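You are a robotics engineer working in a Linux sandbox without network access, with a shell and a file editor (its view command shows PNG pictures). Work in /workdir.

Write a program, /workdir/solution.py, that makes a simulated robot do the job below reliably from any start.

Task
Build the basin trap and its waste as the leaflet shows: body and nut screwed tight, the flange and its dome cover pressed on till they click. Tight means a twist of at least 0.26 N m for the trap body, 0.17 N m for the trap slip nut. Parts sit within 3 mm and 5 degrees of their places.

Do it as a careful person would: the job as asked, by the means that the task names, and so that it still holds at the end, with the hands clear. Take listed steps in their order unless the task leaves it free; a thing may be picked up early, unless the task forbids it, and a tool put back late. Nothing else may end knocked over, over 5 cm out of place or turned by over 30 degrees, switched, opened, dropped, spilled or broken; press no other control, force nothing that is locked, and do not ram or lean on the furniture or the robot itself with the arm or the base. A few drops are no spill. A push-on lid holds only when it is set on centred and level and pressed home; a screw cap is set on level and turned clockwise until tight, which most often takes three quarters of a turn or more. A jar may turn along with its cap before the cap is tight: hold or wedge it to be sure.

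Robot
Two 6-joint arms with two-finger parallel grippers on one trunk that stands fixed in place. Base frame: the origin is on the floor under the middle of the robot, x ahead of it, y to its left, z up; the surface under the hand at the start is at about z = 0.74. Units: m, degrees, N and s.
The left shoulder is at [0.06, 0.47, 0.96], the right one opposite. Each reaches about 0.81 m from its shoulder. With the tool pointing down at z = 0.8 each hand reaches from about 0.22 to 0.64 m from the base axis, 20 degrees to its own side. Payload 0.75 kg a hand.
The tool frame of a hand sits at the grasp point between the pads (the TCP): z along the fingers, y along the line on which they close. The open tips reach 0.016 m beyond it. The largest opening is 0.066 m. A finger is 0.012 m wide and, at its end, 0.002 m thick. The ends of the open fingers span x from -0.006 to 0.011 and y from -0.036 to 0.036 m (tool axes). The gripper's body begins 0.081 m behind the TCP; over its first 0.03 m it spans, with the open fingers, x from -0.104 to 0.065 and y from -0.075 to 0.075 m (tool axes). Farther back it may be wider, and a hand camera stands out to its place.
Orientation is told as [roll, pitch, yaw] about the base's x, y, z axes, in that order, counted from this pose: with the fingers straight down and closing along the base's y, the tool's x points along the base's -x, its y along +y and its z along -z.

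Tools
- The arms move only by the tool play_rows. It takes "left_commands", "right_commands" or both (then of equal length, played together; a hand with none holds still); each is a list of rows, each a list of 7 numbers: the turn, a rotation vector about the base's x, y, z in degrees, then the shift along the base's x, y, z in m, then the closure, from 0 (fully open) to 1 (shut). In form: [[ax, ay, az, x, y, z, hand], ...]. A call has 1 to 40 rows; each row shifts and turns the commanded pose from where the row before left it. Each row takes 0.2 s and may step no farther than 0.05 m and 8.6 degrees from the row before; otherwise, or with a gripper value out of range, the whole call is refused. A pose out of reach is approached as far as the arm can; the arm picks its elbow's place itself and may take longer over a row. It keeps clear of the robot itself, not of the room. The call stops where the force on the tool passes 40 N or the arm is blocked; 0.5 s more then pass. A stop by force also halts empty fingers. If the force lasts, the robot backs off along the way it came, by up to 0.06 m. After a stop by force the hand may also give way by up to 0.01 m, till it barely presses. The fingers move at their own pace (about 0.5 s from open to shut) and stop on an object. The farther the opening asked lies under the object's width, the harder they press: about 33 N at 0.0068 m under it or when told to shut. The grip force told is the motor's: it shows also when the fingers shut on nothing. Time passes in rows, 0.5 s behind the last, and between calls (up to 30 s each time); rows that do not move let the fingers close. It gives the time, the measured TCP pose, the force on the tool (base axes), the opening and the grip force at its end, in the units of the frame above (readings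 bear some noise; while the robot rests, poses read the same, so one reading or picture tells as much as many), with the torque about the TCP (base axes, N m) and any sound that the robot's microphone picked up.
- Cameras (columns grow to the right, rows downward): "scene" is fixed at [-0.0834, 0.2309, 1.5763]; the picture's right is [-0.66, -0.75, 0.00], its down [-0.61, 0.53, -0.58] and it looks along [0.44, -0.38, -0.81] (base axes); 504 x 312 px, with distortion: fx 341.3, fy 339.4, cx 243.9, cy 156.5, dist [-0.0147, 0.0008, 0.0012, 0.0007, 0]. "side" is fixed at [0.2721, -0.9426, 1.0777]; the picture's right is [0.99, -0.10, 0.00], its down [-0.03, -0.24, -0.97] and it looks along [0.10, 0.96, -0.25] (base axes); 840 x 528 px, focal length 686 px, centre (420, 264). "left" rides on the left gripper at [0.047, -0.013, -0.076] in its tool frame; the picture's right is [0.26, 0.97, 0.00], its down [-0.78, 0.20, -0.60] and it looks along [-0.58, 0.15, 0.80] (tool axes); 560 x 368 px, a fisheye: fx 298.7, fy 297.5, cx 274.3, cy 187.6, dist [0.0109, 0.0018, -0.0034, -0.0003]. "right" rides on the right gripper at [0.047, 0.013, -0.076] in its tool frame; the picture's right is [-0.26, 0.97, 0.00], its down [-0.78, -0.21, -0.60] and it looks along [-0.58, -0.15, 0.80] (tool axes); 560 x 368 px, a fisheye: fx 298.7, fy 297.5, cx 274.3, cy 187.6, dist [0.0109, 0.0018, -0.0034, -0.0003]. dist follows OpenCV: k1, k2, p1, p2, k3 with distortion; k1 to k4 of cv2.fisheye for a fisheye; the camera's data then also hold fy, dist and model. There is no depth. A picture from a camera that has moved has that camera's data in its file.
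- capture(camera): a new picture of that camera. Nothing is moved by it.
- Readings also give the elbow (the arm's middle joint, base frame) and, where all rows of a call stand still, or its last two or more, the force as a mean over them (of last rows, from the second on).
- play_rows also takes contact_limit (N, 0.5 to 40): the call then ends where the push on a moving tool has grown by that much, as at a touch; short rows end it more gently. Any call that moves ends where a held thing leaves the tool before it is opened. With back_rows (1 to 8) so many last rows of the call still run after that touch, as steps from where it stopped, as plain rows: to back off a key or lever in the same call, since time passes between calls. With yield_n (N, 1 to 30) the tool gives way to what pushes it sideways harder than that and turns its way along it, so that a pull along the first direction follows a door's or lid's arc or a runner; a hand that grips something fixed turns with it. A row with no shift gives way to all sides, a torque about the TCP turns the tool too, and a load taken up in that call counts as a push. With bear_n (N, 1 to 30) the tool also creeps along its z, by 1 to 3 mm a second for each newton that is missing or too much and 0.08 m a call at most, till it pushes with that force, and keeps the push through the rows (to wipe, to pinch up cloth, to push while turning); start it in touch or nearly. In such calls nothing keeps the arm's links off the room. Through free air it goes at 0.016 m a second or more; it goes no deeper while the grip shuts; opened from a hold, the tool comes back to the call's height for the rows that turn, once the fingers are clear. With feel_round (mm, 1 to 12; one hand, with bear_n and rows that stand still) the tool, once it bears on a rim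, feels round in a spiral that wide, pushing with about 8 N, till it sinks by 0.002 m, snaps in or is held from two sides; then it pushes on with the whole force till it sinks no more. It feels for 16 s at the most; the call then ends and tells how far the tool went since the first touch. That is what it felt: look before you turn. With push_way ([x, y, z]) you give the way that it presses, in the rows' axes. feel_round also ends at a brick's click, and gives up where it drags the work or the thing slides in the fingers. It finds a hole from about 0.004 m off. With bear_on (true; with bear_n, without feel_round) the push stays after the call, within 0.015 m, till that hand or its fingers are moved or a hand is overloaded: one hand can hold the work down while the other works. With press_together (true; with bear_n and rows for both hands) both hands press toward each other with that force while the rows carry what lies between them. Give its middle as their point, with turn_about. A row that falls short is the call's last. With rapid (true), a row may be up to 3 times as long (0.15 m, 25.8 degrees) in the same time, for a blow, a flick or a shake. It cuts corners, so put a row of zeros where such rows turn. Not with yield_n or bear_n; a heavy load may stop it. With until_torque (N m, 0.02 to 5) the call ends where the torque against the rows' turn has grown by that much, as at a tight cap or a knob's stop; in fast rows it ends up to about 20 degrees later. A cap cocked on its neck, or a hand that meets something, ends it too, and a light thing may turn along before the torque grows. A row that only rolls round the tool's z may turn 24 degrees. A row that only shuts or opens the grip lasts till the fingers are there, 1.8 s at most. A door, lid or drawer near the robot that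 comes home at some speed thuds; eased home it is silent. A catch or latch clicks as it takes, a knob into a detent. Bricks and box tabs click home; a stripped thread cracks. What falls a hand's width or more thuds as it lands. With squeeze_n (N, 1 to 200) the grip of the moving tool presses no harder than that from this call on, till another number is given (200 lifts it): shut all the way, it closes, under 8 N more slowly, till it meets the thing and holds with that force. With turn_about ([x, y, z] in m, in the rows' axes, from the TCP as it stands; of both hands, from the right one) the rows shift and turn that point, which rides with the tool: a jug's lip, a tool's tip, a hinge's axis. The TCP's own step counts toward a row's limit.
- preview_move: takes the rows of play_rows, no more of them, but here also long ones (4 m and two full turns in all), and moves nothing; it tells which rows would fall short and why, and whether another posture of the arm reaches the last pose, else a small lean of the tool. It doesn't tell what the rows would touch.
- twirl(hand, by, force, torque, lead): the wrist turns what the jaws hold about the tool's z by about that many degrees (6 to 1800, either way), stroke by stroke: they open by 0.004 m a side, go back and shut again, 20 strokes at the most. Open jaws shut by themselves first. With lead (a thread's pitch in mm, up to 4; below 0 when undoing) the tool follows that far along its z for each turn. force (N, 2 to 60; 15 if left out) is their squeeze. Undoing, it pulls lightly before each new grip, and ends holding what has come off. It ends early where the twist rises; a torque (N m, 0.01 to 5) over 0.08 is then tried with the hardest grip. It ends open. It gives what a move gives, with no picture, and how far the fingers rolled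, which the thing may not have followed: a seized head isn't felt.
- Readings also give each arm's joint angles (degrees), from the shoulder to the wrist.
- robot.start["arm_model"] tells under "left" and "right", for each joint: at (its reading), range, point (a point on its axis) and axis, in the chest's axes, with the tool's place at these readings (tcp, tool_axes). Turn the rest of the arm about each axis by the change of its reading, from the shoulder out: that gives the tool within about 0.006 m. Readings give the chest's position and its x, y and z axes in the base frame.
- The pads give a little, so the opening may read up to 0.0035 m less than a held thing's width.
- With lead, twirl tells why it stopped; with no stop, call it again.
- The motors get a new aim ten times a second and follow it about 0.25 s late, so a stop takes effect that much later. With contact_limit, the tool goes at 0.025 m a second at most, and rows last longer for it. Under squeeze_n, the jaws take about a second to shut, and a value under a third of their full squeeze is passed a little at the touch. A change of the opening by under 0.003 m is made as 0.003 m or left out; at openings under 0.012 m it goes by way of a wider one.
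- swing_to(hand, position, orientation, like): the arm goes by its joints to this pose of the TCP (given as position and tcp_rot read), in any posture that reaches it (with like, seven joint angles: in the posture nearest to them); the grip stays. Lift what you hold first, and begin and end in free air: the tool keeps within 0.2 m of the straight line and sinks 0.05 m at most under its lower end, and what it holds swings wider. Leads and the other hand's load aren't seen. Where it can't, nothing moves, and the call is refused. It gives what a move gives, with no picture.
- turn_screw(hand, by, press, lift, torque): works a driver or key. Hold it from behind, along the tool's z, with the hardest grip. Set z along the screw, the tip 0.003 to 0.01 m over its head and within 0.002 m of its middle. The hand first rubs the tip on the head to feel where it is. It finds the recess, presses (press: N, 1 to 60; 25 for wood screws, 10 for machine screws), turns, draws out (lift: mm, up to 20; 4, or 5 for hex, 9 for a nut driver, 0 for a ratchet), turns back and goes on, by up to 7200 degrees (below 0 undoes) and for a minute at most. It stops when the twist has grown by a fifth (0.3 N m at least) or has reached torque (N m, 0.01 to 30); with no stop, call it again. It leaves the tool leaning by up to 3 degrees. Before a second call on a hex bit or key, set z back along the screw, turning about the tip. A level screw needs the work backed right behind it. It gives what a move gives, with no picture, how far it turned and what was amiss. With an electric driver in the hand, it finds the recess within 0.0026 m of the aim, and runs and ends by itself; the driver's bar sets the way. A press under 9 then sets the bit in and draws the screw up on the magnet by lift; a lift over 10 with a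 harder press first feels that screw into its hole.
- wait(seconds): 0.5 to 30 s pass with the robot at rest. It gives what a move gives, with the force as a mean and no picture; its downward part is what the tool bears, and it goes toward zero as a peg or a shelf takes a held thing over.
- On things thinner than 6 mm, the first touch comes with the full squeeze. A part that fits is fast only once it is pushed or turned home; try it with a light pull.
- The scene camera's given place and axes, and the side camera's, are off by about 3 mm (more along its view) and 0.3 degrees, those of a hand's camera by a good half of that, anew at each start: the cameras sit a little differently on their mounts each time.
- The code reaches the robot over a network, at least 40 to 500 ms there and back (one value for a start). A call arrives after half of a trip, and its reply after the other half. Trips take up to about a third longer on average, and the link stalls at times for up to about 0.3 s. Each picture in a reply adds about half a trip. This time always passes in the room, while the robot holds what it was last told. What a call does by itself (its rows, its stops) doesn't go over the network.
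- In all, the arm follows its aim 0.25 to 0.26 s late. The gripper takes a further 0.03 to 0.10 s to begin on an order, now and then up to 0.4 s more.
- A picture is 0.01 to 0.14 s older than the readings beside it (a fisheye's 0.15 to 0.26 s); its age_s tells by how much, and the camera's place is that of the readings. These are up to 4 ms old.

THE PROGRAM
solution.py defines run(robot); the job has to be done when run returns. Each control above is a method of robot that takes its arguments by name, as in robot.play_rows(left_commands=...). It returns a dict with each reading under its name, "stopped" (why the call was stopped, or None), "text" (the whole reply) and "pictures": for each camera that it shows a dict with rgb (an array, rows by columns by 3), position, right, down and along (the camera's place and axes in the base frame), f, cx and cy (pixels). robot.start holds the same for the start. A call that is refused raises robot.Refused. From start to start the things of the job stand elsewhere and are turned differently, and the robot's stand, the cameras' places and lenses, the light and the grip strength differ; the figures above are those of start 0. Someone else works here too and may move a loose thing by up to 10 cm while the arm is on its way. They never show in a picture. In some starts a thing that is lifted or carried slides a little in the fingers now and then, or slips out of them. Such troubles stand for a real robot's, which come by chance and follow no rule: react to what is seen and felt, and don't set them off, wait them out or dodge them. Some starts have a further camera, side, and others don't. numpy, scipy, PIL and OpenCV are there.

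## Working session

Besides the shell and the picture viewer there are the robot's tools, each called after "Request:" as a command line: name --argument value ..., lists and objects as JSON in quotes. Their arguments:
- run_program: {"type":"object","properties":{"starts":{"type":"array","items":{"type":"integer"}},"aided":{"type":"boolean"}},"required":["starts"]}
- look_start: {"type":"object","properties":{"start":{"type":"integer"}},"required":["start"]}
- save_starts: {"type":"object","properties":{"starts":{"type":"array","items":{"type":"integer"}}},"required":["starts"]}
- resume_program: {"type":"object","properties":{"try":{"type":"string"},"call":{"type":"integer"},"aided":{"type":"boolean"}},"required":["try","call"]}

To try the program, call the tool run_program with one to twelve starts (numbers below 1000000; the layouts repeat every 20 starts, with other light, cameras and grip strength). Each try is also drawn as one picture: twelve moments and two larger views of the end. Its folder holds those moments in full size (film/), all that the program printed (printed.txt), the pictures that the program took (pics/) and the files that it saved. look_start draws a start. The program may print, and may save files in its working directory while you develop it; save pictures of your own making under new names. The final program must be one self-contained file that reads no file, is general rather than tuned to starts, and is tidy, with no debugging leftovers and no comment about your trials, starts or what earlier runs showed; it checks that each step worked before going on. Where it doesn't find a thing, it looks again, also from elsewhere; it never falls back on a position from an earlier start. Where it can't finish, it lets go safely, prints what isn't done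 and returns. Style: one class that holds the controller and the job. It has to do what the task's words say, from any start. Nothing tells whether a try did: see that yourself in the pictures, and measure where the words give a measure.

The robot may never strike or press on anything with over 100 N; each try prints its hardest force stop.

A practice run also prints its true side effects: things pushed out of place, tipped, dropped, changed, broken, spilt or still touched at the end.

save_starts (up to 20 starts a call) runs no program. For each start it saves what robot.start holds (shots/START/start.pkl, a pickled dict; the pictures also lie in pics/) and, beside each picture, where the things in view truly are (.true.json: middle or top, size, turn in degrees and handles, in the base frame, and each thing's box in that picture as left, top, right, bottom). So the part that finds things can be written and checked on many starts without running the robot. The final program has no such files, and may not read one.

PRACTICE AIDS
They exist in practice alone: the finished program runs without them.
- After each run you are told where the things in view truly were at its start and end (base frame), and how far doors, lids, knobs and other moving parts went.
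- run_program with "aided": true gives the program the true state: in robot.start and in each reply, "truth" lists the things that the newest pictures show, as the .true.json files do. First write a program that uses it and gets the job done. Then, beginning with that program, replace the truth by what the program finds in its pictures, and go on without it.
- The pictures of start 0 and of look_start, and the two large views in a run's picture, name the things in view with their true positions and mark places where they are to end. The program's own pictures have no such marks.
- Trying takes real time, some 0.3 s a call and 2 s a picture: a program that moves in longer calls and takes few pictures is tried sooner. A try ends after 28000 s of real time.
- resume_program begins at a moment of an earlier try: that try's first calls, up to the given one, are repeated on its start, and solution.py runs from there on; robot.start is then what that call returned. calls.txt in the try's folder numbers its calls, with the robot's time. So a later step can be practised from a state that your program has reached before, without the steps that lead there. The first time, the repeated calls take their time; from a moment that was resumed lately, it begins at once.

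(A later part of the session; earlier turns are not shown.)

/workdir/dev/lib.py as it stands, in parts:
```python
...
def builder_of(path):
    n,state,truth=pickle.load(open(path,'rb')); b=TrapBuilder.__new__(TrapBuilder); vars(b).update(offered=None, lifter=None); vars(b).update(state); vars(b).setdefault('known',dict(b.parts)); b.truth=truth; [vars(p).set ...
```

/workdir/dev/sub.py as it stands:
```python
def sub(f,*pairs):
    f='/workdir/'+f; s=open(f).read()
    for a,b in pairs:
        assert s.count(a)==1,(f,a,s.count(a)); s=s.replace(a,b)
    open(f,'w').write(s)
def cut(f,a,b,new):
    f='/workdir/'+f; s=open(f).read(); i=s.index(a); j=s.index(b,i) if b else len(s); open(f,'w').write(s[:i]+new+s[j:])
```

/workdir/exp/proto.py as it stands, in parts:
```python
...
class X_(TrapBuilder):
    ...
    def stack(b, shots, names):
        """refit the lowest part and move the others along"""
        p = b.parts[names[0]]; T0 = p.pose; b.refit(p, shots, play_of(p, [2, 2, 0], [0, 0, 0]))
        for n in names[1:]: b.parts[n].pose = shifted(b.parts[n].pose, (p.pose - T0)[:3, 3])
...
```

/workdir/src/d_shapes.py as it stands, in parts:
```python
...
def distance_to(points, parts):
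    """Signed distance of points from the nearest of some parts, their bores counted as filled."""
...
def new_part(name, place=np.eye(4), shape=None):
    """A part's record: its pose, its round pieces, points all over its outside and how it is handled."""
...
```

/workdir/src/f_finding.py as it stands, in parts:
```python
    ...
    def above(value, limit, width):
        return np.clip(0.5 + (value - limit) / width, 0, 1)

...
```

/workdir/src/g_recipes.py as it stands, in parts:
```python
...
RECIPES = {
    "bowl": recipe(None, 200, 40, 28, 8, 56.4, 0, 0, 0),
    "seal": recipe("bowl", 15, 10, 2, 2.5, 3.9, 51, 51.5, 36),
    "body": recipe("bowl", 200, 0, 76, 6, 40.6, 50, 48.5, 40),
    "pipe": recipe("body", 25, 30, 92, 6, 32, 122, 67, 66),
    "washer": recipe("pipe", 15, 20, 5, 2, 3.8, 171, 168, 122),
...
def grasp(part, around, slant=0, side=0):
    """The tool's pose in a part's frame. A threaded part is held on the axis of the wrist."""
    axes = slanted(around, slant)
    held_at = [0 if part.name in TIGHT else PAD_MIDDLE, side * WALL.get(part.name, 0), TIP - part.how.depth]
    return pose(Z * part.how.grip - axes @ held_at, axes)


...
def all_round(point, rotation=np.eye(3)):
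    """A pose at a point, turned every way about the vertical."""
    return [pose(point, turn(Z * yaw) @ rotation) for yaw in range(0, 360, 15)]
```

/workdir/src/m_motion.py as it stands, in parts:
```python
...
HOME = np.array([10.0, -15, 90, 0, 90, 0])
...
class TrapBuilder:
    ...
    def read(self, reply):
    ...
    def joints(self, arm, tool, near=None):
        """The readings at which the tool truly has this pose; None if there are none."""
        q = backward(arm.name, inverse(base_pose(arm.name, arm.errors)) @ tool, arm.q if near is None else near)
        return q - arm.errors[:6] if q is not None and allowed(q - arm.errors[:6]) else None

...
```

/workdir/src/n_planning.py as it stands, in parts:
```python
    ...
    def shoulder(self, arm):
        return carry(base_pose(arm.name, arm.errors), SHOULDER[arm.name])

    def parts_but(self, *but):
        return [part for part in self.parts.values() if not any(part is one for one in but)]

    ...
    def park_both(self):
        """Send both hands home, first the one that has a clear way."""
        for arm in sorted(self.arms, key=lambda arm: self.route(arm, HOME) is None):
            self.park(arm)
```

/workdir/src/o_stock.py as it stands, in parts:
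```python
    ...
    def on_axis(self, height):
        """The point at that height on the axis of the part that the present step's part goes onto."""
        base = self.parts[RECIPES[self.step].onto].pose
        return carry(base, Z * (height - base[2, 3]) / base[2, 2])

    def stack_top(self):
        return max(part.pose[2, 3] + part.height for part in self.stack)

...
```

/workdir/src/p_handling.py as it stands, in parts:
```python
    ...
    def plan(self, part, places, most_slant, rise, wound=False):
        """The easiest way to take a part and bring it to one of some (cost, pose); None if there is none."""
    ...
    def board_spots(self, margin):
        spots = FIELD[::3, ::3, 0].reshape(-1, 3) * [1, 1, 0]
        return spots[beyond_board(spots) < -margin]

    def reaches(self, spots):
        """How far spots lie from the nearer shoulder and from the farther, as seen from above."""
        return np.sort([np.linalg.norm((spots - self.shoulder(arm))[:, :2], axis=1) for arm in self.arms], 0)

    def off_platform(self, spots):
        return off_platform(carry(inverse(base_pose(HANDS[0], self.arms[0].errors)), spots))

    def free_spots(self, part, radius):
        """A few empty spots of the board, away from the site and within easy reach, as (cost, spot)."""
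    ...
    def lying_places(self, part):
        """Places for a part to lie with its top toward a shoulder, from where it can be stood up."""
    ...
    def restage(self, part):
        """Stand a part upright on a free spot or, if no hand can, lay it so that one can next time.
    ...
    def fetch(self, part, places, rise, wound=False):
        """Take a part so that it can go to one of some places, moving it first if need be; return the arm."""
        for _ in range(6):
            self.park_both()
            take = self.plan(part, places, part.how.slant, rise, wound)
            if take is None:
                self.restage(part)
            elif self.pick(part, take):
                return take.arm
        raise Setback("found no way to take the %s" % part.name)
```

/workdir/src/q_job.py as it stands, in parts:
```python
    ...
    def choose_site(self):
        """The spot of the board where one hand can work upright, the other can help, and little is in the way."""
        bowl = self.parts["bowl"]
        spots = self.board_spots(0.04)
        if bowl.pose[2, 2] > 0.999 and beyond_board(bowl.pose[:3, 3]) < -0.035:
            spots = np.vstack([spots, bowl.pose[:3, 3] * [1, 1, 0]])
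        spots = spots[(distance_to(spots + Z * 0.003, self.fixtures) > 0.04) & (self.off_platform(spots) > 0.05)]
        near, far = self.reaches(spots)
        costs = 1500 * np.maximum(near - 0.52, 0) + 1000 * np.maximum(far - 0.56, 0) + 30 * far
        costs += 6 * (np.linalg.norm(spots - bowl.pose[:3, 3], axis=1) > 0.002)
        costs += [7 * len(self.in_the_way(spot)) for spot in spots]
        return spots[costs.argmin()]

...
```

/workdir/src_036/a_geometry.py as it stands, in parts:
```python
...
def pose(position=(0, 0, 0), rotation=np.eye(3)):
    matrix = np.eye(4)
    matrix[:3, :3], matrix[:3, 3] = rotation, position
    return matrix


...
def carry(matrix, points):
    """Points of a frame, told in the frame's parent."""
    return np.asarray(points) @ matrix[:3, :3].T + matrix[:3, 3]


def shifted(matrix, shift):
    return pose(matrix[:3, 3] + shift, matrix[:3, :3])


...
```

```bash
cd /workdir && cat src/m_motion.py && cat > dev/t76.py <<'E'
exec(open('/workdir/dev/lib.py').read())
b=builder_of('runs/042_start76/ck_04_body.pkl')
print(b.site, b.stack[0].pose[:3,3], b.reaches(b.site[None]).ravel(), [b.shoulder(a) for a in b.arms])
p=b.parts['body']; how=p.how
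hover=max(how.meets,b.stack_top()); rise=hover+.014-how.freed; print(hover,rise)
for arm in b.arms:
  for dz in (0,.01,.02,rise,.03):
    T=shifted(pose(b.on_axis(how.freed))@grasp(p,0),Z*dz)
    print(arm.name,round(dz,4),T[:3,3],b.joints(arm,T,HOME))
E
python dev/t76.py
```

```text
# ------------------------------------------------------------------ the controller

HOME = np.array([10.0, -15, 90, 0, 90, 0])
# Where the right hand goes to look over the table: x, y and z in the robot's frame, lean and roll.
SURVEY = [(0.25, -0.04, 0.95, -15, -50), (0.24, -0.24, 1.01, 20, -70), (0.23, -0.40, 0.98, 10, 60),
          (0.34, -0.37, 0.97, 10, 70), (0.38, -0.41, 0.96, 30, 100), (0.47, -0.36, 1.02, 30, 160)]
# The spots of the table that it then looks at, each from a bearing against that of its arm.
OVERVIEW = [(-0.09, -0.1, 0), (0.07, -0.1, 20), (0.08, -0.3, -40), (-0.03, -0.33, 50), (-0.1, -0.3, -70),
            (-0.15, -0.18, -45)]
FIXTURES = [("nest", 0.025, 0), ("stub", 0.095, -0.135), ("peg", 0.09, 0.15), ("long rails", -0.075, 0.13),
            ("short rails", -0.01, 0.225), ("short rails", -0.09, 0.225)]


class Setback(Exception):
    """A step did not go as planned."""


class TrapBuilder:
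    """Drives both arms, keeps track of the parts and puts them together."""

    def __init__(self, robot):
        self.robot = robot
        self.arms = [SimpleNamespace(name=hand, held=None, grip=0.0, rows=0) for hand in HANDS]
        self.fixtures = [new_part(name, pose([x, y, 0])) for name, x, y in FIXTURES]
        self.parts, self.known, self.stack, self.done, self.clicked = {}, {}, [], [], set()
        self.leaflet = self.site = self.step = self.offered = self.lifter = None
        self.unknown_height = 0.0
        self.chance = np.random.default_rng(0)
        self.read(robot.start)
        for arm in self.arms:
            arm.aim = arm.q
            arm.errors, arm.knowledge = -0.748 * np.eye(18)[8], np.diag(ERROR_SPREAD**-2.0)
            arm.slack = np.array([[0, -1.2, -0.4, 0, 0.1, 0], [0.13, 1.05, 0.45, 0.12, 0.25, 0.15]]).T
            arm.doubt = np.eye(2) * (0.3 * arm.slack[:, 1, None, None])**2
            start = robot.start["pictures"][arm.name]
            camera = pose(start["position"], np.column_stack([start[key] for key in ("right", "down", "along")]))
            arm.mount = inverse(forward(arm.name, arm.q)) @ camera

    # -------------------------------------------------------------- readings and rows

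    def listen(self, reply):
        if "heard: snap" in reply["text"] and self.step in CLICKING:
            self.clicked.add(self.step)
        return reply

    def read(self, reply):
        self.reply = self.listen(reply)
        for arm in self.arms:
            axes = Rotation.from_euler("xyz", reply[arm.name + "_tcp_rot"], degrees=True).as_matrix()
            arm.q = sharpened(arm.name, np.delete(reply[arm.name + "_joint angles"], 2),
                              pose(reply[arm.name + "_position"], axes @ FINGERS_DOWN))
            arm.gap = reply[arm.name + "_finger_gap"]
            if arm.held:
                arm.held.pose = self.tool(arm) @ arm.hold

    def tool(self, arm, q=None):
        """Where the tool truly is, or would be at other readings."""
        return true_tool(arm.name, arm.errors, arm.q if q is None else q)

    def joints(self, arm, tool, near=None):
        """The readings at which the tool truly has this pose; None if there are none."""
        q = backward(arm.name, inverse(base_pose(arm.name, arm.errors)) @ tool, arm.q if near is None else near)
        return q - arm.errors[:6] if q is not None and allowed(q - arm.errors[:6]) else None

    def play(self, arm, aims, **options):
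        """Send the motors through these joint angles, in rows of allowed length."""
        rows = []
        for aim in aims:
            step = step_between(forward(arm.name, arm.aim), forward(arm.name, aim))
            count = int(max(np.linalg.norm(step[:3]) / 0.045, np.linalg.norm(step[3:]) / 8.4)) + 1
            rows += [[*(np.roll(step, 3) / count).tolist(), float(arm.grip)]] * count
            arm.aim = aim
        arm.rows += len(rows)
        for first in range(0, len(rows), 40):
            self.read(self.robot.play_rows(**{arm.name + "_commands": rows[first:first + 40]}, **options))
            if self.reply["stopped"] or "out of reach" in self.reply["text"]:
                for each in self.arms:
                    if each is arm or each.name + " hand" in str(self.reply["stopped"]):
                        each.aim, each.rows = each.q, np.inf
                raise Setback("the arm was stopped: " + str(self.reply["stopped"] or "out of reach"))

    def swing(self, arm, q):
        """Go by the joints to q. This also makes the motors' aim known exactly."""
        arm.aim, arm.rows = q + arm.slack[:, 0] * leverage(arm.name, q), 0
        tool = forward(arm.name, arm.aim)
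        angles = Rotation.from_matrix(tool[:3, :3] @ FINGERS_DOWN).as_euler("xyz", degrees=True)
        self.read(self.robot.swing_to(hand=arm.name, position=tool[:3, 3].tolist(), orientation=angles.tolist(),
                                      like=np.insert(arm.aim, 2, 0).tolist()))

    def steer(self, arm, path, free=True, push=np.zeros(3)):
        """Lead the joints along a path, aiming ahead by what sag and friction hold back."""
        start = arm.q
        ways = np.clip(np.diff([start, *path], axis=0) / 0.03, -1, 1)
        levers, drag = [leverage(arm.name, q) for q in (start, *path)], arm.slack[:, 1]
        rests = [start, *path] + arm.slack[:, 0] * levers + strain_for(arm.name, start, push)
        aims = rests + drag * np.vstack([ways[0], ways])
        self.play(arm, [*aims, aims[-1], aims[-1], rests[-1]])
        arm.doubt[:, 0, 0] += (drag * np.abs(path[-1] - start)[1:].max() / 50)**2 + (drag / 40)**2
        for joint in np.flatnonzero(free & (np.abs(ways[-1]) == 1) & (levers[-1] > 0.45)):
            blend, doubt = np.array([levers[-1][joint], ways[-1, joint]]), arm.doubt[joint]
            short = np.clip(path[-1][joint] - arm.q[joint], -0.7, 0.7)
            doubt[0, 0] += max(abs(short) - 0.5, 0)**2
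            gain = doubt @ blend / (blend @ doubt @ blend + 0.13**2)
            arm.slack[joint] += gain * short
            doubt -= np.outer(gain, blend @ doubt)

    def between(self, arm, start, end, pace=1.0):
        """Joint angles from start to end, a row apart."""
        travel = np.abs(end - start) @ np.linalg.norm(jacobian(arm.name, start)[:3], axis=0)
        count = int(max(travel / 0.05, np.linalg.norm(end - start) / 8) / pace) + 1
        return list(np.linspace(start, end, count + 1)[1:])

    def line(self, arm, start, goal, stride=0.02):
        """Joint angles that take the tool in a straight line to a pose; None if it can't."""
        tool, path = self.tool(arm, start), [start]
        step = step_between(tool, goal)
        count = int(max(np.linalg.norm(step[:3]) / stride, np.linalg.norm(step[3:]) / 8)) + 1
        for share in np.linspace(0, 1, count + 1)[1:]:
            path.append(self.joints(arm, nudged(tool, share * step), path[-1]))
            if path[-1] is None or np.abs(path[-1] - path[-2]).max() > 30 or path[-1][4] * path[-2][4] < 0:
                return None
        return path[1:]

    def go(self, arm, goal, stride=0.01, **options):
        """Take the tool in a straight line to a pose."""
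        path = self.line(arm, arm.q, goal, stride)
        if path is None:
            raise Setback("the %s hand cannot go straight on" % arm.name)
        self.steer(arm, path, **options)

    def settle(self, arm, goal, within=0.5 * MM, tries=5):
        """Correct the tool's pose till it is that close to the goal or, after so many tries, nearly so;
        return how close it has come."""
        for leeway in [1] * tries + [2, 2.5, 3, np.inf]:
            miss = np.linalg.norm(step_between(self.tool(arm), goal) * [1, 1, 0.5, MM, MM, MM])
            if miss < within * leeway:
                break
            self.go(arm, goal, 5 * MM)
        return miss

    def dip(self, arm, point, target, depth):
        """Take a point of the tool down through a target, and on by a depth. Every joint that moves
        lands a little off, so the wrist is trimmed first, and then the shoulder moves alone."""
        for tries_left in range(10, -1, -1):
            at, slope = slopes(lambda q: carry(self.tool(arm, q), point), arm.q, [0.01] * 6)
            change = np.zeros(6)
            change[[1, 3, 4]] = np.linalg.lstsq(slope[:, [1, 3, 4]], target - at, rcond=0.05)[0]
            off = abs(change) * np.linalg.norm(slope, axis=0) * [0, 0, 0, 1, 1, 0] > (0.4 - 0.02 * tries_left) * MM
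            if not off.any() or not tries_left:
                break
            self.steer(arm, [arm.q + change * off])
        dip = np.eye(6)[1] * (target[2] - depth - at[2]) / slope[2, 1]
        self.steer(arm, [arm.q + dip / 2, arm.q + dip], free=False)

    def lower(self, arm, goal, most, until=lambda: False):
        """Go down to a pose, pushing harder (N) where it does not give, up to the most."""
        push, stride, left = 0, 3 * MM, self.tool(arm)[2, 3] - goal[2, 3]
        while left > 0.6 * MM and push <= most and not until():
            try:
                self.go(arm, shifted(goal, Z * max(left - stride, 0)), 1.5 * MM, free=False, push=-Z * push)
            except Setback:
                if "force" in str(self.reply["stopped"]):
                    return
                raise
            before, left = left, self.tool(arm)[2, 3] - goal[2, 3]
            if before - left < 0.35 * min(stride, before):
                push, stride = push + 3, 3 * MM
            elif not push:
                stride = min(stride + 2 * MM, 7 * MM, max(left / 2, 3 * MM))

    def ease(self, arm):
        """Stop pushing, and stay in place."""
        self.play(arm, [arm.q + arm.slack[:, 0] * leverage(arm.name, arm.q)] * 2)

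    def set_grip(self, arm, gap, squeeze=200):
        arm.grip = float(np.clip(1 - gap / FULL_GAP, 0, 1))
        self.play(arm, [arm.aim], squeeze_n=squeeze)

    # -------------------------------------------------------------- looking

    def snap(self, arm):
        picture = self.listen(self.robot.capture(camera=arm.name))["pictures"][arm.name]
        lens = SimpleNamespace(focus=np.array([picture["f"], picture["fy"]]), dist=picture["dist"],
                               centre=np.array([picture["cx"], picture["cy"]]))
        shot = SimpleNamespace(hand=arm.name, q=arm.q, gap=arm.gap, lens=lens, tool=self.tool(arm),
                               camera=true_camera(arm, arm.errors, arm.q),
                               image=cv2.GaussianBlur(picture["rgb"].astype(np.float32), (0, 0), 0.7))
        shot.outline = board_outline(shot)
        return shot

    def look(self, arm):
        """A shot from where the hand is. What it shows of the board keeps the arm calibrated."""
        shot, other = self.snap(arm), self.other(arm)
        calibrate(arm, [shot], [2, 1, 0.5, 0.5])
        shot.tool, shot.camera, shot.balance = self.tool(arm), true_camera(arm, arm.errors, arm.q), arm.balance
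        close = np.linalg.norm(self.tool(other)[:3, 3] - shot.camera[:3, 3]) < 0.35
        prepare(shot, *[self.tool(other), other.gap] * int(close))
        if arm.held:
            arm.held.pose = shot.tool @ arm.hold
        return shot

    def survey(self):
        """Photograph the table from all round with each hand, and calibrate its arm from that."""
        shots = []
        for arm in self.arms:
            self.swing(arm, HOME)
        for arm in self.arms:
            side, own = MIRROR[arm.name], []
            for x, y, height, lean, roll in SURVEY:
                place = np.array([x, side * y, height - 0.748])
                heading = bearing(place - SHOULDER[arm.name])
                goal = self.joints(arm, pose(place, tool_axes(heading, lean, side * roll)))
                self.steer(arm, self.between(arm, arm.q, goal))
                own.append(self.snap(arm))
            self.steer(arm, self.between(arm, arm.q, HOME))
            shots.append(own)
        middle = board_middle(sum(shots, []))
        for arm, own in zip(self.arms, shots):
            arm.errors[6:9] -= middle
            calibrate(arm, own, [30, 20, 12, 8, 5, 3, 2, 1.2, 0.8, 0.5, 0.5])
            arm.balance = white_balance(own)
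            for shot in own:
                shot.balance = arm.balance
                prepare(shot)
        return sum(shots, [])
[-0.11 -0.1   0.  ] [-0.11 -0.1   0.  ] [0.52 0.59] [array([-0.41,  0.41,  0.21]), array([-0.4 , -0.53,  0.21])]
0.05 0.0155
left 0 [-0.11 -0.1   0.13] [60.52 59.08 27.49 -0.72 91.3  61.85]
left 0.01 [-0.11 -0.1   0.14] [60.53 59.7  24.35 -0.72 93.82 61.84]
left 0.02 [-0.11 -0.1   0.15] None
left 0.0155 [-0.11 -0.1   0.15] [60.53 60.3  22.12 -0.72 95.46 61.84]
left 0.03 [-0.11 -0.1   0.16] None
right 0 [-0.11 -0.1   0.13] [57.14 38.46 66.48 -3.1  73.14 56.18]
right 0.01 [-0.11 -0.1   0.14] [57.14 37.89 65.52 -3.09 74.66 56.17]
right 0.02 [-0.11 -0.1   0.15] [57.15 37.38 64.48 -3.09 76.21 56.17]
right 0.0155 [-0.11 -0.1   0.15] [57.15 37.6  64.96 -3.09 75.51 56.17]
right 0.03 [-0.11 -0.1   0.16] [57.16 36.92 63.34 -3.09 77.81 56.17]
```

```bash
cd /workdir && cat src/a_geometry.py
```

```text
"""Builds the basin trap and its waste in the order of the leaflet.

Lengths are in metres and angles in degrees unless a comment says otherwise.
Poses are 4 x 4 matrices, told from the middle of the work board's top. Each arm is calibrated against the outline of the work
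board, and each part is located by fitting its shape to the hand cameras' pictures.
"""
from contextlib import suppress
from itertools import groupby, product
from types import SimpleNamespace

import cv2
import numpy as np
from scipy.linalg import block_diag
from scipy.spatial import cKDTree
from scipy.spatial.transform import Rotation

MM = 0.001
X, Y, Z = np.eye(3)
HANDS = ("left", "right")


# ------------------------------------------------------------------ poses

def unit(v):
    return v / (np.linalg.norm(v, axis=-1, keepdims=True) + 1e-12)


def turn(vector):
    """Rotation matrix of a rotation vector."""
    return cv2.Rodrigues(np.radians(np.array(vector, float)))[0]


def turn_of(matrix):
    """Rotation vector of a rotation matrix."""
    return np.degrees(Rotation.from_matrix(matrix[:3, :3]).as_rotvec())


def turn_onto(a, b):
    """The smallest rotation that takes direction a to direction b."""
    axis = np.cross(a, b)
    return turn(unit(axis if axis.any() else np.cross(a, [0.6, 0.8, 0.0])) * angle(a, b))


def angle(a, b):
    return float(np.degrees(np.arccos(np.clip(unit(a) @ unit(b), -1, 1))))


def bearing(v):
    return float(np.degrees(np.arctan2(v[1], v[0])))


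def wrap(degrees):
    return (degrees + 180) % 360 - 180


def pose(position=(0, 0, 0), rotation=np.eye(3)):
    matrix = np.eye(4)
    matrix[:3, :3], matrix[:3, 3] = rotation, position
    return matrix


def inverse(matrix):
    return pose(-matrix[:3, 3] @ matrix[:3, :3], matrix[:3, :3].T)


def carry(matrix, points):
    """Points of a frame, told in the frame's parent."""
    return np.asarray(points) @ matrix[:3, :3].T + matrix[:3, 3]


def shifted(matrix, shift):
    return pose(matrix[:3, 3] + shift, matrix[:3, :3])


def turned(matrix, rotation, centre):
    return pose(centre + rotation @ (matrix[:3, 3] - centre), rotation @ matrix[:3, :3])


def nudged(matrix, step):
    """The pose moved by six numbers: a shift, then a turn about its origin."""
    return pose(matrix[:3, 3] + step[:3], turn(step[3:]) @ matrix[:3, :3])


def step_between(a, b):
    return np.r_[b[:3, 3] - a[:3, 3], turn_of(b[:3, :3] @ a[:3, :3].T)]


def slopes(function, x, steps):
    """Value and numeric Jacobian of a function."""
    value = function(x)
    return value, np.stack([(function(x + d) - value) / d.sum() for d in np.diag(steps)], -1)


# ------------------------------------------------------------------ arm kinematics

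SHOULDER = {"left": np.array([0.06, 0.47, 0.96]), "right": np.array([0.06, -0.47, 0.96])}
MIRROR = {"left": -1, "right": 1}
UPPER_ARM, FOREARM, HAND_LENGTH = np.array([0.06, 0.0, 0.3]), 0.3, 0.1997
JOINT_LOW = np.array([-175, -104, 20, -172, -102, -172])
JOINT_HIGH = np.array([175, 68, 175, 172, 123, 172])
# Within this many degrees of straight, rows may flip the wrist over.
STRAIGHT_WRIST = 10
STIFFNESS = np.array([170, 255, 400, 58, 123, 15])  # N m per radian
FINGERS_DOWN = np.diag([-1.0, 1.0, -1.0])
WRIST_TO_TOOL = np.array([[0.0, 0, 1], [0, 1, 0], [-1, 0, 0]])


def forearm_axes(hand, q):
    return turn(Z * MIRROR[hand] * q[0]) @ turn(Y * (q[1] + q[2] - 90))


def elbow_at(hand, q):
    return SHOULDER[hand] + turn(Z * MIRROR[hand] * q[0]) @ turn(Y * q[1]) @ UPPER_ARM


def forward(hand, q):
    """Tool pose at the joint angles q."""
    side, forearm = MIRROR[hand], forearm_axes(hand, q)
    wrist = forearm @ turn(X * side * q[3]) @ turn(Y * q[4]) @ turn(X * side * q[5])
    position = elbow_at(hand, q) + forearm[:, 0] * FOREARM + wrist[:, 0] * HAND_LENGTH
    return pose(position, wrist @ WRIST_TO_TOOL)


def backward(hand, tool, near):
    """Joint angles for a tool pose, with the wrist nearest to that of near; None if too far."""
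    side, upper = MIRROR[hand], np.linalg.norm(UPPER_ARM)
    wrist = tool[:3, 3] - tool[:3, 2] * HAND_LENGTH - SHOULDER[hand]
    span = np.linalg.norm(wrist)
    if not 0.1 < span < upper + FOREARM:
        return None
    raised = np.arccos((upper**2 + span**2 - FOREARM**2) / (2 * upper * span))
    bent = np.arccos((span**2 - upper**2 - FOREARM**2) / (2 * upper * FOREARM))
    crank = np.arctan2(UPPER_ARM[0], UPPER_ARM[2])
    arm = np.degrees([side * np.arctan2(wrist[1], wrist[0]),
                      np.arccos(wrist[2] / span) - raised - crank, bent + crank])
    m = forearm_axes(hand, arm).T @ tool[:3, :3] @ WRIST_TO_TOOL.T
    options = [np.r_[arm, np.degrees([side * np.arctan2(s * m[1, 0], -s * m[2, 0]),
                                      s * np.arccos(np.clip(m[0, 0], -1, 1)),
                                      side * np.arctan2(s * m[0, 1], s * m[0, 2])])]
               for s in (1, -1)]
    return min(options, key=lambda q: np.abs(q - near)[3:5].sum())


def allowed(q):
    return (JOINT_LOW < q).all() and (q < JOINT_HIGH).all() and abs(q[4]) > STRAIGHT_WRIST


def tool_axes(heading, lean=0.0, roll=0.0):
    """Fingers down, leaning out toward a heading, rolled anticlockwise as seen from above."""
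    return turn(Z * heading) @ turn(-Y * lean) @ turn(Z * roll) @ FINGERS_DOWN


def jacobian(hand, q):
    """How the tool shifts and turns for one degree of each joint."""
    tool = forward(hand, q)
    return slopes(lambda at: step_between(tool, forward(hand, at)), q, [0.01] * 6)[1]


def sharpened(hand, q, tool):
    """Joint readings, made to agree with the finer reading of the tool's pose."""
    weights = np.array([2000] * 3 + [2.5] * 3)
    slope = jacobian(hand, q) * weights[:, None]
    return q + np.linalg.solve(slope.T @ slope + np.eye(6), slope.T @ (step_between(forward(hand, q), tool) * weights))


def strain_for(hand, q, force):
    """How far the motors must aim past q for the tool to push with a force."""
    return np.degrees(np.degrees(jacobian(hand, q)[:3]).T @ force / STIFFNESS)


def leverage(hand, q):
    """How hard the arm's weight bears on each joint, against a usual working posture."""
    tool = forward(hand, q)
    places = [elbow_at(hand, q), tool[:3, 3] - tool[:3, 2] * HAND_LENGTH, tool[:3, 3]]
    out = (places - SHOULDER[hand]) @ turn(Z * MIRROR[hand] * q[0])[:, 0]
    return np.array([1, out.sum() / 1.1, (out - out[0]).sum() / 0.6, 1, 1, 1])
```

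```bash
cd /workdir && cat dev/sub.py && grep -n "def new_part" -A12 src/d_shapes.py && grep -n "free_spots\|upright_places\|lying_places\|restage" -r src exp/job.py dev/*.py | cut -c1-170
```

```text
def sub(f,*pairs):
    f='/workdir/'+f; s=open(f).read()
    for a,b in pairs:
        assert s.count(a)==1,(f,a,s.count(a)); s=s.replace(a,b)
    open(f,'w').write(s)
def cut(f,a,b,new):
    f='/workdir/'+f; s=open(f).read(); i=s.index(a); j=s.index(b,i) if b else len(s); open(f,'w').write(s[:i]+new+s[j:])
105:def new_part(name, place=np.eye(4), shape=None):
106-    """A part's record: its pose, its round pieces, points all over its outside and how it is handled."""
107-    shape = shape or SHAPES[name]
108-    skin = [carry(piece.frame, circle(16) * radius + Z * height)
109-            for piece in shape for _, radius, foot, top in piece.tubes
110-            for height in np.linspace(foot, top, int((top - foot) / 0.02) + 2)]
111-    return SimpleNamespace(name=name, pose=place, pieces=shape, skin=np.vstack(skin),
112-                           height=shape[0].tubes[:, 3].max(), how=RECIPES.get(name))
113-
114-
115-def joined(parts):
116-    """Several parts taken as one, in the frame of the first."""
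117-    first = parts[0]
src/q_job.py:25:                self.restage(part)
src/p_handling.py:103:    def free_spots(self, part, radius):
src/p_handling.py:117:    def upright_places(self, part):
src/p_handling.py:119:        return [(cost, place) for cost, spot in self.free_spots(part, min(radius, 0.04))
src/p_handling.py:122:    def lying_places(self, part):
src/p_handling.py:128:        for cost, spot in self.free_spots(part, part.height / 2):
src/p_handling.py:137:    def restage(self, part):
src/p_handling.py:144:        for places_for, part.pose in product((self.upright_places, self.lying_places), ends):
src/p_handling.py:160:                self.restage(part)
dev/lp.py:5:for f in (b.upright_places,b.lying_places):
dev/upt.py:16:            if part.pose[2,2]<.9: b.restage(part)
```

```bash
cd /workdir && cat src/o_stock.py; sed -n 120,150p runs/042_start79/printed.txt | cut -c1-250
```

```text
    # -------------------------------------------------------------- keeping track of the parts

    def view(self, arm, *wish):
        """Go to a viewpoint and look; a list of that one shot, or of none if there is no such place."""
        q = self.viewpoint(arm, *wish)
        if q is None:
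            return []
        self.travel(arm, q)
        return [self.look(arm)]

    def look_round(self, spots):
        """Shots of some spots by both hands, from above the height of anything that lies about."""
        shots, self.unknown_height = [], 0.115
        try:
            for arm in self.arms:
                for point, swing in spots(MIRROR[arm.name]):
                    swing += self.chance.uniform(-25, 25)
                    shots += self.view(arm, point, 0.27, 10, bearing(point - self.shoulder(arm)) + swing)
                self.park(arm)
        finally:
            self.unknown_height = 0.0
        return shots

    def take_stock(self, shots=()):
        """Find every part anew. Where one is in doubt, look at its likeliest places again."""
        shots = [*shots, *self.look_round(
            lambda side: [(np.array([x, side * y, 0]), side * swing) for x, y, swing in OVERVIEW])]
        if self.stack:
            self.stack = [part for part in self.stack if part.name in self.done]
            self.parts = {part.name: part for part in self.stack}
            self.square_up()
            self.search_stack(shots, 5, 0.02)
        doubts = self.find_loose_parts(shots)
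        if doubts:
            shots += self.look_round(lambda side: [(point, swing) for point in doubts for swing in (-45, 45)
                                                   if side * point[1] < 0.1])
            self.find_loose_parts(shots)
        if self.offered and self.offered not in self.done:
            self.find_offered_part()

    def find_offered_part(self):
        """Unless the present step's part plainly lies loose, look for it on the stack from near."""
        loose, seat = self.parts.get(self.step), RECIPES[self.step].seat
        if loose and loose.worth > 0.2 and self.step not in self.clicked:
            return
        part = self.parts[self.step] = new_part(self.step, pose(self.on_axis(seat + 0.01)))
        target, shots = self.on_axis(seat + part.height), []
        for arm in self.arms:
            shots += self.view(arm, target, 0.18, 40, bearing(target - self.shoulder(arm)))
            self.park(arm)
        self.find_stack(shots)
        if self.step == "body":
            find_spout(part, shots, self.parts_but(part))
        if self.step in self.clicked:
            self.stack.append(part)
        elif not self.find_on_stack(part, shots):
            del self.parts[self.step]
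            self.parts.update({self.step: loose} if loose else {})

    def find_loose_parts(self, shots):
        """Look for each part that is not built in, first where it last was and then everywhere;
        return the places that are in doubt."""
        hull, vacant = hull_of(shots, self.leaflet)
        self.parts, doubts = {part.name: part for part in self.stack}, []
        for everywhere, name in product((False, True), sorted(SEARCH_ORDER, key=lambda name: name == self.offered)):
            if name in self.parts:
                continue
            part, found, filled = new_part(name), self.parts_but(), hull[..., HUES.get(name, GREY)]
            last = [self.known[name]] if name in self.known and name != self.offered else []
            guesses = [known.pose for known in last]
            if everywhere:
                free = vacant & (distance_to(FIELD[:, :, 3].reshape(-1, 3), found).reshape(vacant.shape) > 0.008)
                guesses += (guess_by_spot if name in COMPACT else guess_by_shape)(part, filled, free)
            part.worth = find_part(part, guesses, shots, filled, found, self.leaflet)
            if part.worth > 0.15 and (everywhere or np.linalg.norm(middle_of(part) - middle_of(*last)) < 4 * MM):
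                self.parts[name] = self.known[name] = part
            elif everywhere:
                doubts += map(middle_of, last + [part] * bool(part.worth))
                self.parts.update({name: part} if part.worth > 0.1 else {})
        return doubts

    def refit(self, part, shots, shift):
        """Fit a loose part anew within some millimetres of its known place; tell whether it is there.
        Seen from its end, a lying part hardly shows how it is turned, so what is known of that counts."""
        others, known = self.parts_but(part), part.pose
        seek(part, shots, others, sliding(part, shift, 8), 22)
        trials = [(come_to_rest(part, shots, others), part.pose)]
        if abs(known[2, 2]) < 0.7:
            part.pose = known
            seek(part, shots, others, play_of(part, [shift, shift, 2], [0, 0, 0]), 22)
            polish([(part, tumbling(part, 2, 1))], shots, others)
            trials.append((agreement(part, shots, others) + 0.07, part.pose))
        part.pose = max(trials, key=lambda trial: trial[0])[1]
        return is_seen(part, shots, others)

    def hold_freedom(self, arm, scale):
        """How a held part may lie in the fingers: a pinched ring droops, any part pivots on the pads."""
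        part, tool = arm.held, self.tool(arm)
        pivot = carry(tool, [PAD_MIDDLE, 0, TIP - part.how.depth])
        turns = [6 * scale if part.name in WALL else 1.5, 4 * scale, 3 * (part.name == "body")]
        return play_of(part, [2 * scale, 1, 2 * scale], turns, tool[:3, :3], pivot)

    def check_hold(self, arm, shot):
        """See how the held part lies in the fingers now."""
        part, trials = arm.held, []
        if not grips(arm, part):
            raise Setback("the %s is not in the hand as it should be" % part.name)
        for scale in (1, 2.5, 6):
            part.pose = shot.tool @ arm.hold
            seek(part, [shot], [], self.hold_freedom(arm, scale), int(10 + 8 * scale))
            seek(part, [shot], [], self.hold_freedom(arm, 0.7), 10)
            polish([(part, self.hold_freedom(arm, 0.7))], [shot], [])
            trials.append((agreement(part, [shot], []) - 0.012 * scale, part.pose))
        part.pose = max(trials, key=lambda trial: trial[0])[1]
        arm.hold = inverse(shot.tool) @ part.pose

    def find_stack(self, shots, shift=3):
        """Fit the stack as one within some millimetres of its known place, as the first shot has it.
        The other shots are made to agree with that."""
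        whole, others = joined(self.stack), self.parts_but(*self.stack)
        twist = 6 * ("body" in [part.name for part in self.stack])
        for share in (1, 0.3):
            seek(whole, shots, others, play_of(whole, [shift * share] * 2 + [0], [0, 0, twist * share]), 8 + 2 * shift)
        polish([(whole, play_of(whole, [2, 2, 0], [0, 0, twist / 3]))], shots, others, MM)
        move_along(self.stack, whole.pose)
        return agreement(whole, shots, others)

    def search_stack(self, shots, steps, pitch):
        """Find the stack and its spout within so many steps of its known place, or raise a setback."""
        whole, trials = joined(self.stack), []
        start, body = whole.pose, self.parts.get("body")
        for x, y in product(np.arange(-steps, steps + 1) * pitch, repeat=2):
            whole.pose = shifted(start, [x, y, 0])
            near = shots if len(shots) < 4 else nearest_shots(shots, whole.pose[:3, 3], 4)
            score = seek(whole, near, [], play_of(whole, [0.55 * pitch / MM] * 2 + [0], [0, 0, 0]), 18)
            trials.append((score + 0.02 * (x == y == 0), whole.pose, near))
        _, whole.pose, near = max(trials, key=lambda trial: trial[0])
        move_along(self.stack, whole.pose)
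        if any(part is body for part in self.stack):
            find_spout(body, near, self.parts_but(body))
        if self.find_stack(near) < 0.05:
            raise Setback("the stack is not to be seen")

    def square_up(self):
        """Think of the built parts as being home, on the bowl's axis."""
        foot = self.stack[0].pose[:3, 3] * [1, 1, 0]
        for part in self.stack:
            if part.name in self.done:
                part.pose = pose(foot + Z * part.how.seat, turn(Z * bearing(part.pose[:3, 0])))

    def on_axis(self, height):
        """The point at that height on the axis of the part that the present step's part goes onto."""
        base = self.parts[RECIPES[self.step].onto].pose
        return carry(base, Z * (height - base[2, 3]) / base[2, 2])

    def stack_top(self):
        return max(part.pose[2, 3] + part.height for part in self.stack)

    def find_on_stack(self, part, shots):
        """Look for a part along the stack. Count it to the stack if it is there, and tell whether it is."""
        self.stack = [other for other in self.stack if other is not part]
        how, trials, others = part.how, [], self.parts_but(part)
        rotation = turn(Z * bearing(part.pose[:3, 0]))
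        for height in np.arange(how.seat, max(how.meets, how.freed) + 4 * MM, 3 * MM):
            part.pose = pose(self.on_axis(height), rotation)
            seek(part, shots, others, play_of(part, [1.5, 1.5, 2], [4, 4, 15 * (part.name == "body")]), 12)
            polish([(part, tumbling(part, 1, 3))], shots, others)
            trials.append((agreement(part, shots, others), part.pose))
        for _, part.pose in sorted(trials, key=lambda trial: -trial[0])[:4]:
            if is_seen(part, shots, others):
                self.stack.append(part)
                return True
        return False

    def watch(self, arm, height):
        """Have the other hand look at the stack at that height, across this hand's own view."""
        watcher, target = self.other(arm), self.stack[0].pose[:3, 3] + Z * height
        return self.view(watcher, target, 0.16, 50, bearing(self.tool(arm)[:3, 1]), True)

    def height_over_seat(self, part, shots):
        """How far a part on the stack is from home, its lean counted in."""
        if not self.find_on_stack(part, shots):
            raise Setback("the %s is not on the stack" % part.name)
        rim = carry(part.pose, circle(12) * part.pieces[0].tubes[0, 1])
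        return (rim[:, 2].max() + part.pose[2, 3]) / 2 - part.how.seat

    def inspect(self, arm, part):
        """See with both hands where a part has got to on the stack; return how far it is from home."""
        shots = [self.look(arm), *self.watch(arm, part.how.seat + part.height)]
        self.stack = [other for other in self.stack if other is not part]
        self.find_stack(shots)
        return self.height_over_seat(part, shots)
[368 844s] regrip body at [-111.8, -84.0, 46.8] tilt 0.2 stack moved [0.6, 0.4] agree 0.23  | true mid [-108.0, -96.0, 88.0] tilt 0 z [46.0, 129.0]
[375 863s] stroke left q5 161..-153 18:0.03/0.3/z132.2 18:0.05/0.3/z131.4 18:0.08/0.3/z131.0 18:0.00/0.1/z130.3 18:0.03/0.2/z129.9 18:0.00/0.4/z129.1 18:0.06/0.4/z128.8
checkpoint hold378 call 378
[387 889s]   settled [0.1, 0.1, 2.8] in 5
[389 892s] closed gap 40.1
[389 892s] regrip body at [-112.6, -83.4, 44.3] tilt 0.4 stack moved [-0.8, 1.0] agree 0.21  | true mid [-100.0, -89.0, 85.0] tilt 0 z [44.0, 126.0]
[396 911s] stroke left q5 161..-153 18:0.08/0.6/z132.5 18:0.07/0.6/z132.0 18:0.06/0.5/z131.6 18:0.09/0.4/z131.2 18:0.04/0.4/z130.9 18:0.05/0.4/z130.2 18:0.06/0.5/z130.0
checkpoint hold399 call 399
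[406 933s]   settled [-0.2, -0.1, 0.3] in 3
[408 936s] closed gap 39.0
[408 936s] regrip body at [-112.9, -82.6, 41.8] tilt 0.2 stack moved [-1.3, 0.9] agree 0.22  | true mid [-101.0, -78.0, 83.0] tilt 0 z [41.0, 124.0]
[409 939s] tighten left 0 run 0.00 
[409 939s] SETBACK the arm was stopped: stopped in row 10 (left hand): the held thing left the tool; the commanded pose is now the measured one ['tighten', 'tighten', 'brace', 'brace', 'lift_stack', 'lift_stack', 'go']
Setback: the arm was stopped: stopped in row 10 (left hand): the held thing left the tool; the commanded pose is now the measured one
checkpoint work1 call 409
[421 964s]   lowered: left [0.5, -0.5, -0.8] in 6 push 6.0 F [1.5, -3.0, 0.9]
[427 976s] swing left [ 10. -13.  86.   1.  94.  -0.] [ 10. -15.  90.   0.  90.   0.] off [-0.2  0.7  0.6 -0.2 -0.3 -0.2]
[455 1050s] doubts [[187.2, -69.2, 37.2]] found 10
[465 1099s] doubts [[171.5, 77.8, 38.4]] found 10
[473 1131s] stock bowl at [-114.7, -83.0, 0.0] tilt 0.0  | true mid [-115.0, -83.0, 25.0] tilt 0 z [0.0, 50.0]
[473 1131s] stock seal at [-114.7, -83.0, 36.0] tilt 0.0  | true mid [-115.0, -82.0, 38.0] tilt 0 z [36.0, 40.0]
[473 1131s] stock washer at [-9.5, 225.2, 7.0] tilt 0.0  | true mid [-9.0, 225.0, 10.0] tilt 0 z [7.0, 14.0]
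[473 1131s] stock ring at [-89.7, 225.1, 7.0] tilt 0.0  | true mid [-89.0, 225.0, 8.0] tilt 0 z [7.0, 10.0]
[473 1131s] stock nut at [-38.6, 58.4, 0.1] tilt 0.0  | true mid [-39.0, 58.0, 12.0] tilt 0 z [0.0, 24.0]
[473 1131s] stock pipe at [54.9, 155.4, 0.3] tilt 0.0  | true mid [55.0, 155.0, 52.0] tilt 0 z [0.0, 105.0]
[473 1131s] stock basket at [142.8, 243.4, 0.1] tilt 0.0  | true mid [143.0, 242.0, 19.0] tilt 0 z [0.0, 38.0]
[473 1131s] stock flange at [-6.4, -255.4, -0.1] tilt 0.0  | true mid [-8.0, -255.0, 23.0] tilt 0 z [0.0, 46.0]
[473 1131s] stock dome at [-122.0, -241.8, 0.0] tilt 0.0  | true mid [-122.0, -241.0, 7.0] tilt 0 z [0.0, 15.0]
[473 1131s] stock body at [-114.4, -83.1, 41.4] tilt 0.2  | true mid [-103.0, -76.0, 82.0] tilt 0 z [41.0, 123.0]
checkpoint 04_body call 473
[473 1131s] === STEP body
```

```bash
cd /workdir && cat > dev/e1.py <<'E'
exec(open('/workdir/dev/sub.py').read())
cut('src/p_handling.py','    def free_spots(','    def lying_places(','''    def free_spots(self, part, radius, suits=lambda spot: True):
        """For each hand a few empty spots of the board, away from the site and within easy reach, as (cost, spot)."""
        spots, chosen = self.board_spots(min(radius, 0.03) + 0.008), []
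        others = self.parts_but(part) + self.fixtures
        room = np.min([distance_to(spots + Z * height, others) for height in (0.003, 0.03)], 0) - radius
        crowding = 500 * np.maximum(0.04 - room, 0) + 500 * np.maximum(0.07 - self.off_platform(spots), 0)
        crowding[(room < 0.01) | (np.linalg.norm(spots - self.site, axis=1) < radius + 0.085)] = np.inf
        for reach in self.reaches(spots):
            costs, own = crowding + 300 * np.maximum(reach - 0.47, 0), []
            while len(own) < 4 and costs.min() < 80:
                cost, spot = costs.min(), spots[costs.argmin()]
                costs[np.linalg.norm(spots - spot, axis=1) < 0.05] = np.inf
                own += [(cost, spot)] if suits(spot) else []
            chosen += own
        return chosen

    def upright_places(self, part, *suits):
        radius = np.linalg.norm(part.skin[:, :2], axis=1).max()
        return [(cost, place) for cost, spot in self.free_spots(part, min(radius, 0.04), *suits)
                for place in all_round(spot) if self.room(carry(shifted(place, Z * 0.01), part.skin), part).min() > 0.007]

''')
sub('src/p_handling.py',
('''        """How far spots lie from the nearer shoulder and from the farther, as seen from above."""
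        return np.sort([np.linalg.norm((spots - self.shoulder(arm))[:, :2], axis=1) for arm in self.arms], 0)
''','''        """How far spots lie from each shoulder, as seen from above."""
        return np.array([np.linalg.norm((spots - self.shoulder(arm))[:, :2], axis=1) for arm in self.arms])
'''),
('''    def restage(self, part):
        """Stand a part upright on a free spot or, if no hand can, lay it so that one can next time.
        The pipe may have either end up."""
''','''    def restage(self, part, suits=lambda spot: True):
        """Stand a part upright on a free spot, best on one that suits what is to come. If no hand can,
        lay it so that one can next time. The pipe may have either end up."""
'''),
('''        for places_for, part.pose in product((self.upright_places, self.lying_places), ends):
''','''        wishes = (lambda part: self.upright_places(part, suits), self.upright_places, self.lying_places)
        for places_for, part.pose in product(wishes, ends):
'''),
('''        for _ in range(6):
            self.park_both()
            take = self.plan(part, places, part.how.slant, rise, wound)
            if take is None:
                self.restage(part)
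''','''        slant = RECIPES[part.name].slant
        for _ in range(6):
            self.park_both()
            take = self.plan(part, places, slant, rise, wound)
            if take is None:
                self.restage(part, lambda spot: self.plan(new_part(part.name, pose(spot)), places, slant, rise, wound))
'''))
sub('src/q_job.py',('near, far = self.reaches(spots)','near, far = np.sort(self.reaches(spots), 0)'))
sub('src/a_geometry.py',('''Lengths are in metres and angles in degrees unless a comment says otherwise.
Poses are 4 x 4 matrices, told from the middle of the work board's top. Each arm is calibrated against the outline of the work
board, and each part is located by fitting its shape to the hand cameras' pictures.
''','''Lengths are in metres and angles in degrees unless a comment says otherwise. Poses are 4 x 4 matrices,
told from the middle of the work board's top. Each arm is calibrated against the outline of that board,
and each part is located by fitting its shape to the hand cameras' pictures.
'''))
E
python dev/e1.py; cat dev/upt.py; ls dev; grep -n "part.how = " -r src
```

```text
exec(open('/workdir/dev/lib.py').read())
for name,ck in (('flange','041_start61/ck_work2.pkl'),('nut','041_start43/ck_work3.pkl'),('bowl','041_start43/ck_work1.pkl'),('body','041_start64/ck_work1.pkl'),('dome','041_start55/ck_work4.pkl')):
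  for spot in ([-.034,-.185,0],[.06,.09,0],[-.04,.31,-.008]):
    b=builder_of('/workdir/runs/'+ck)
    for arm in b.arms: arm.q=HOME.copy(); arm.held=None; arm.gap=.066
    b.parts={k:p for k,p in b.parts.items() if k in b.done}
    part=b.parts[name]=new_part(name); part.pose=shifted(rested(part,turn(X*180)),spot); out=[]
    b.park_both=lambda:None
    def pick(part,take):
        arm=take.arm; arm.held=part; arm.hold=inverse(take.grasp); out.append('%s slant %.0f lean %.0f cost %.0f'%(arm.name,angle(take.grasp[:3,2],-Z),angle(take.tool[:3,2],-Z),take.cost)); return True
    def set_down(arm,places):
        b.travel=lambda *a:None; part.pose=b.bring(arm,places,.02); arm.held=None; out.append('-> tilt %.0f at %s |'%(angle(part.pose[:3,2],Z),(part.pose[:3,3]*1e3).round()))
    b.pick=pick; b.set_down=set_down; t=time.time()
    try:
        for k in range(3):
            if part.pose[2,2]<.9: b.restage(part)
    except Setback as e: out.append(str(e))
    print(name,spot,*out,'t%d'%(time.time()-t))
aims.py
base0.py
br.py
calls.py
cam0.py
col.py
cover.py
det0.py
det1.py
det2.py
det3.py
det4.py
det5.py
det6.py
det7.py
det8.py
div.py
drift.py
e1.py
fit0.py
fit1.py
fric.py
fric2.py
harness.py
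k2.py
kin0.py
layouts.py
lib.py
loc0.py
lp.py
ls.py
ly.py
meas.py
mkstock.py
plot.py
pp.py
prof.py
rows.py
s1.py
s2.py
s3.py
s4.py
shape.py
show.py
show.sh
slack.py
smoke.py
spots.py
spots2.py
spots3.py
stiff.py
stock.py
stockv.py
sub.py
surv.py
t76.py
t_cal.py
tq.py
upt.py
v1.py
view.py
views.py
zoom.py
src/p_handling.py:144:        part.how = UPTURNED.get(part.name, part.how) if upturned else part.how
src/p_handling.py:153:                part.how = RECIPES[part.name]
```

```bash
cd /workdir && sed -i 's/        slant = RECIPES\[part.name\].slant/        slant = part.how.slant/' src/p_handling.py && cat dev/smoke.py; cat dev/pp.py | head -40; ls runs/*/ck_01_bowl.pkl | sed 's/runs\///; s/\/ck.*//' | tr '\n' ' '
```

```text
exec(open('/workdir/dev/lib.py').read())
# find_offered_part on stored shots: part on the stack / part not on the stack
for ck,step,a,c in (('07_pipe','pipe',560,600),('08_washer','washer',520,720),('14_basket','basket',1000,1200)):
    b=builder_of(rundir(38,45)+'/ck_%s.pkl'%ck); b.step=b.offered=step
    sh=[s for s in load_shots(38,45,a-60,c) if s.tag==step]
    for s in sh: prepare(s)
    print(step,[(s.n,s.hand) for s in sh])
    for use in (sh[-2:],):
        b=builder_of(rundir(38,45)+'/ck_%s.pkl'%ck); b.step=b.offered=step
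        it=iter(use); b.view=lambda *a:[next(it)]; b.park=lambda arm:None
        b.parts[step].worth=0.1
        b.find_offered_part(); print('  ->',[p.name for p in b.stack],b.parts[step].pose[:3,3]*1e3)
exec(open('/workdir/dev/lib.py').read())
ims=[]
for sh in load_shots(36,49,0,60):
    c=np.array([.2166,.2833,.008]); d=np.linalg.norm(sh.camera[:3,3]-c); u=project(sh,c)
    if 20<u[0]<540 and 20<u[1]<348: ims.append((d,text(overlay(sh,[],c,int(50/d),400),'%d %.2f'%(sh.n,d))))
ims=[i for _,i in sorted(ims,key=lambda x:x[0])[:3]]
for s in (42,60):
    S=[sh for sh in load_shots(36,s,300,720) if sh.tag=='pipe']
    for sh in S[:1]+S[3:5]:
        c=carry(sh.drawn['pipe'],Z*.052); d=np.linalg.norm(sh.camera[:3,3]-c); ims.append(text(overlay(sh,[],c,int(42/d),400),'%d %d'%(s,sh.n)))
save(ims,3)
033_start20 033_start21 035_start20 035_start21 036_start42 036_start44 036_start45 036_start49 036_start54 036_start60 041_start43 041_start46 041_start48 041_start49 041_start52 041_start55 041_start61 041_start64 042_start68 042_start70 042_start71 042_start73 042_start76 042_start77 042_start78 042_start79 
```

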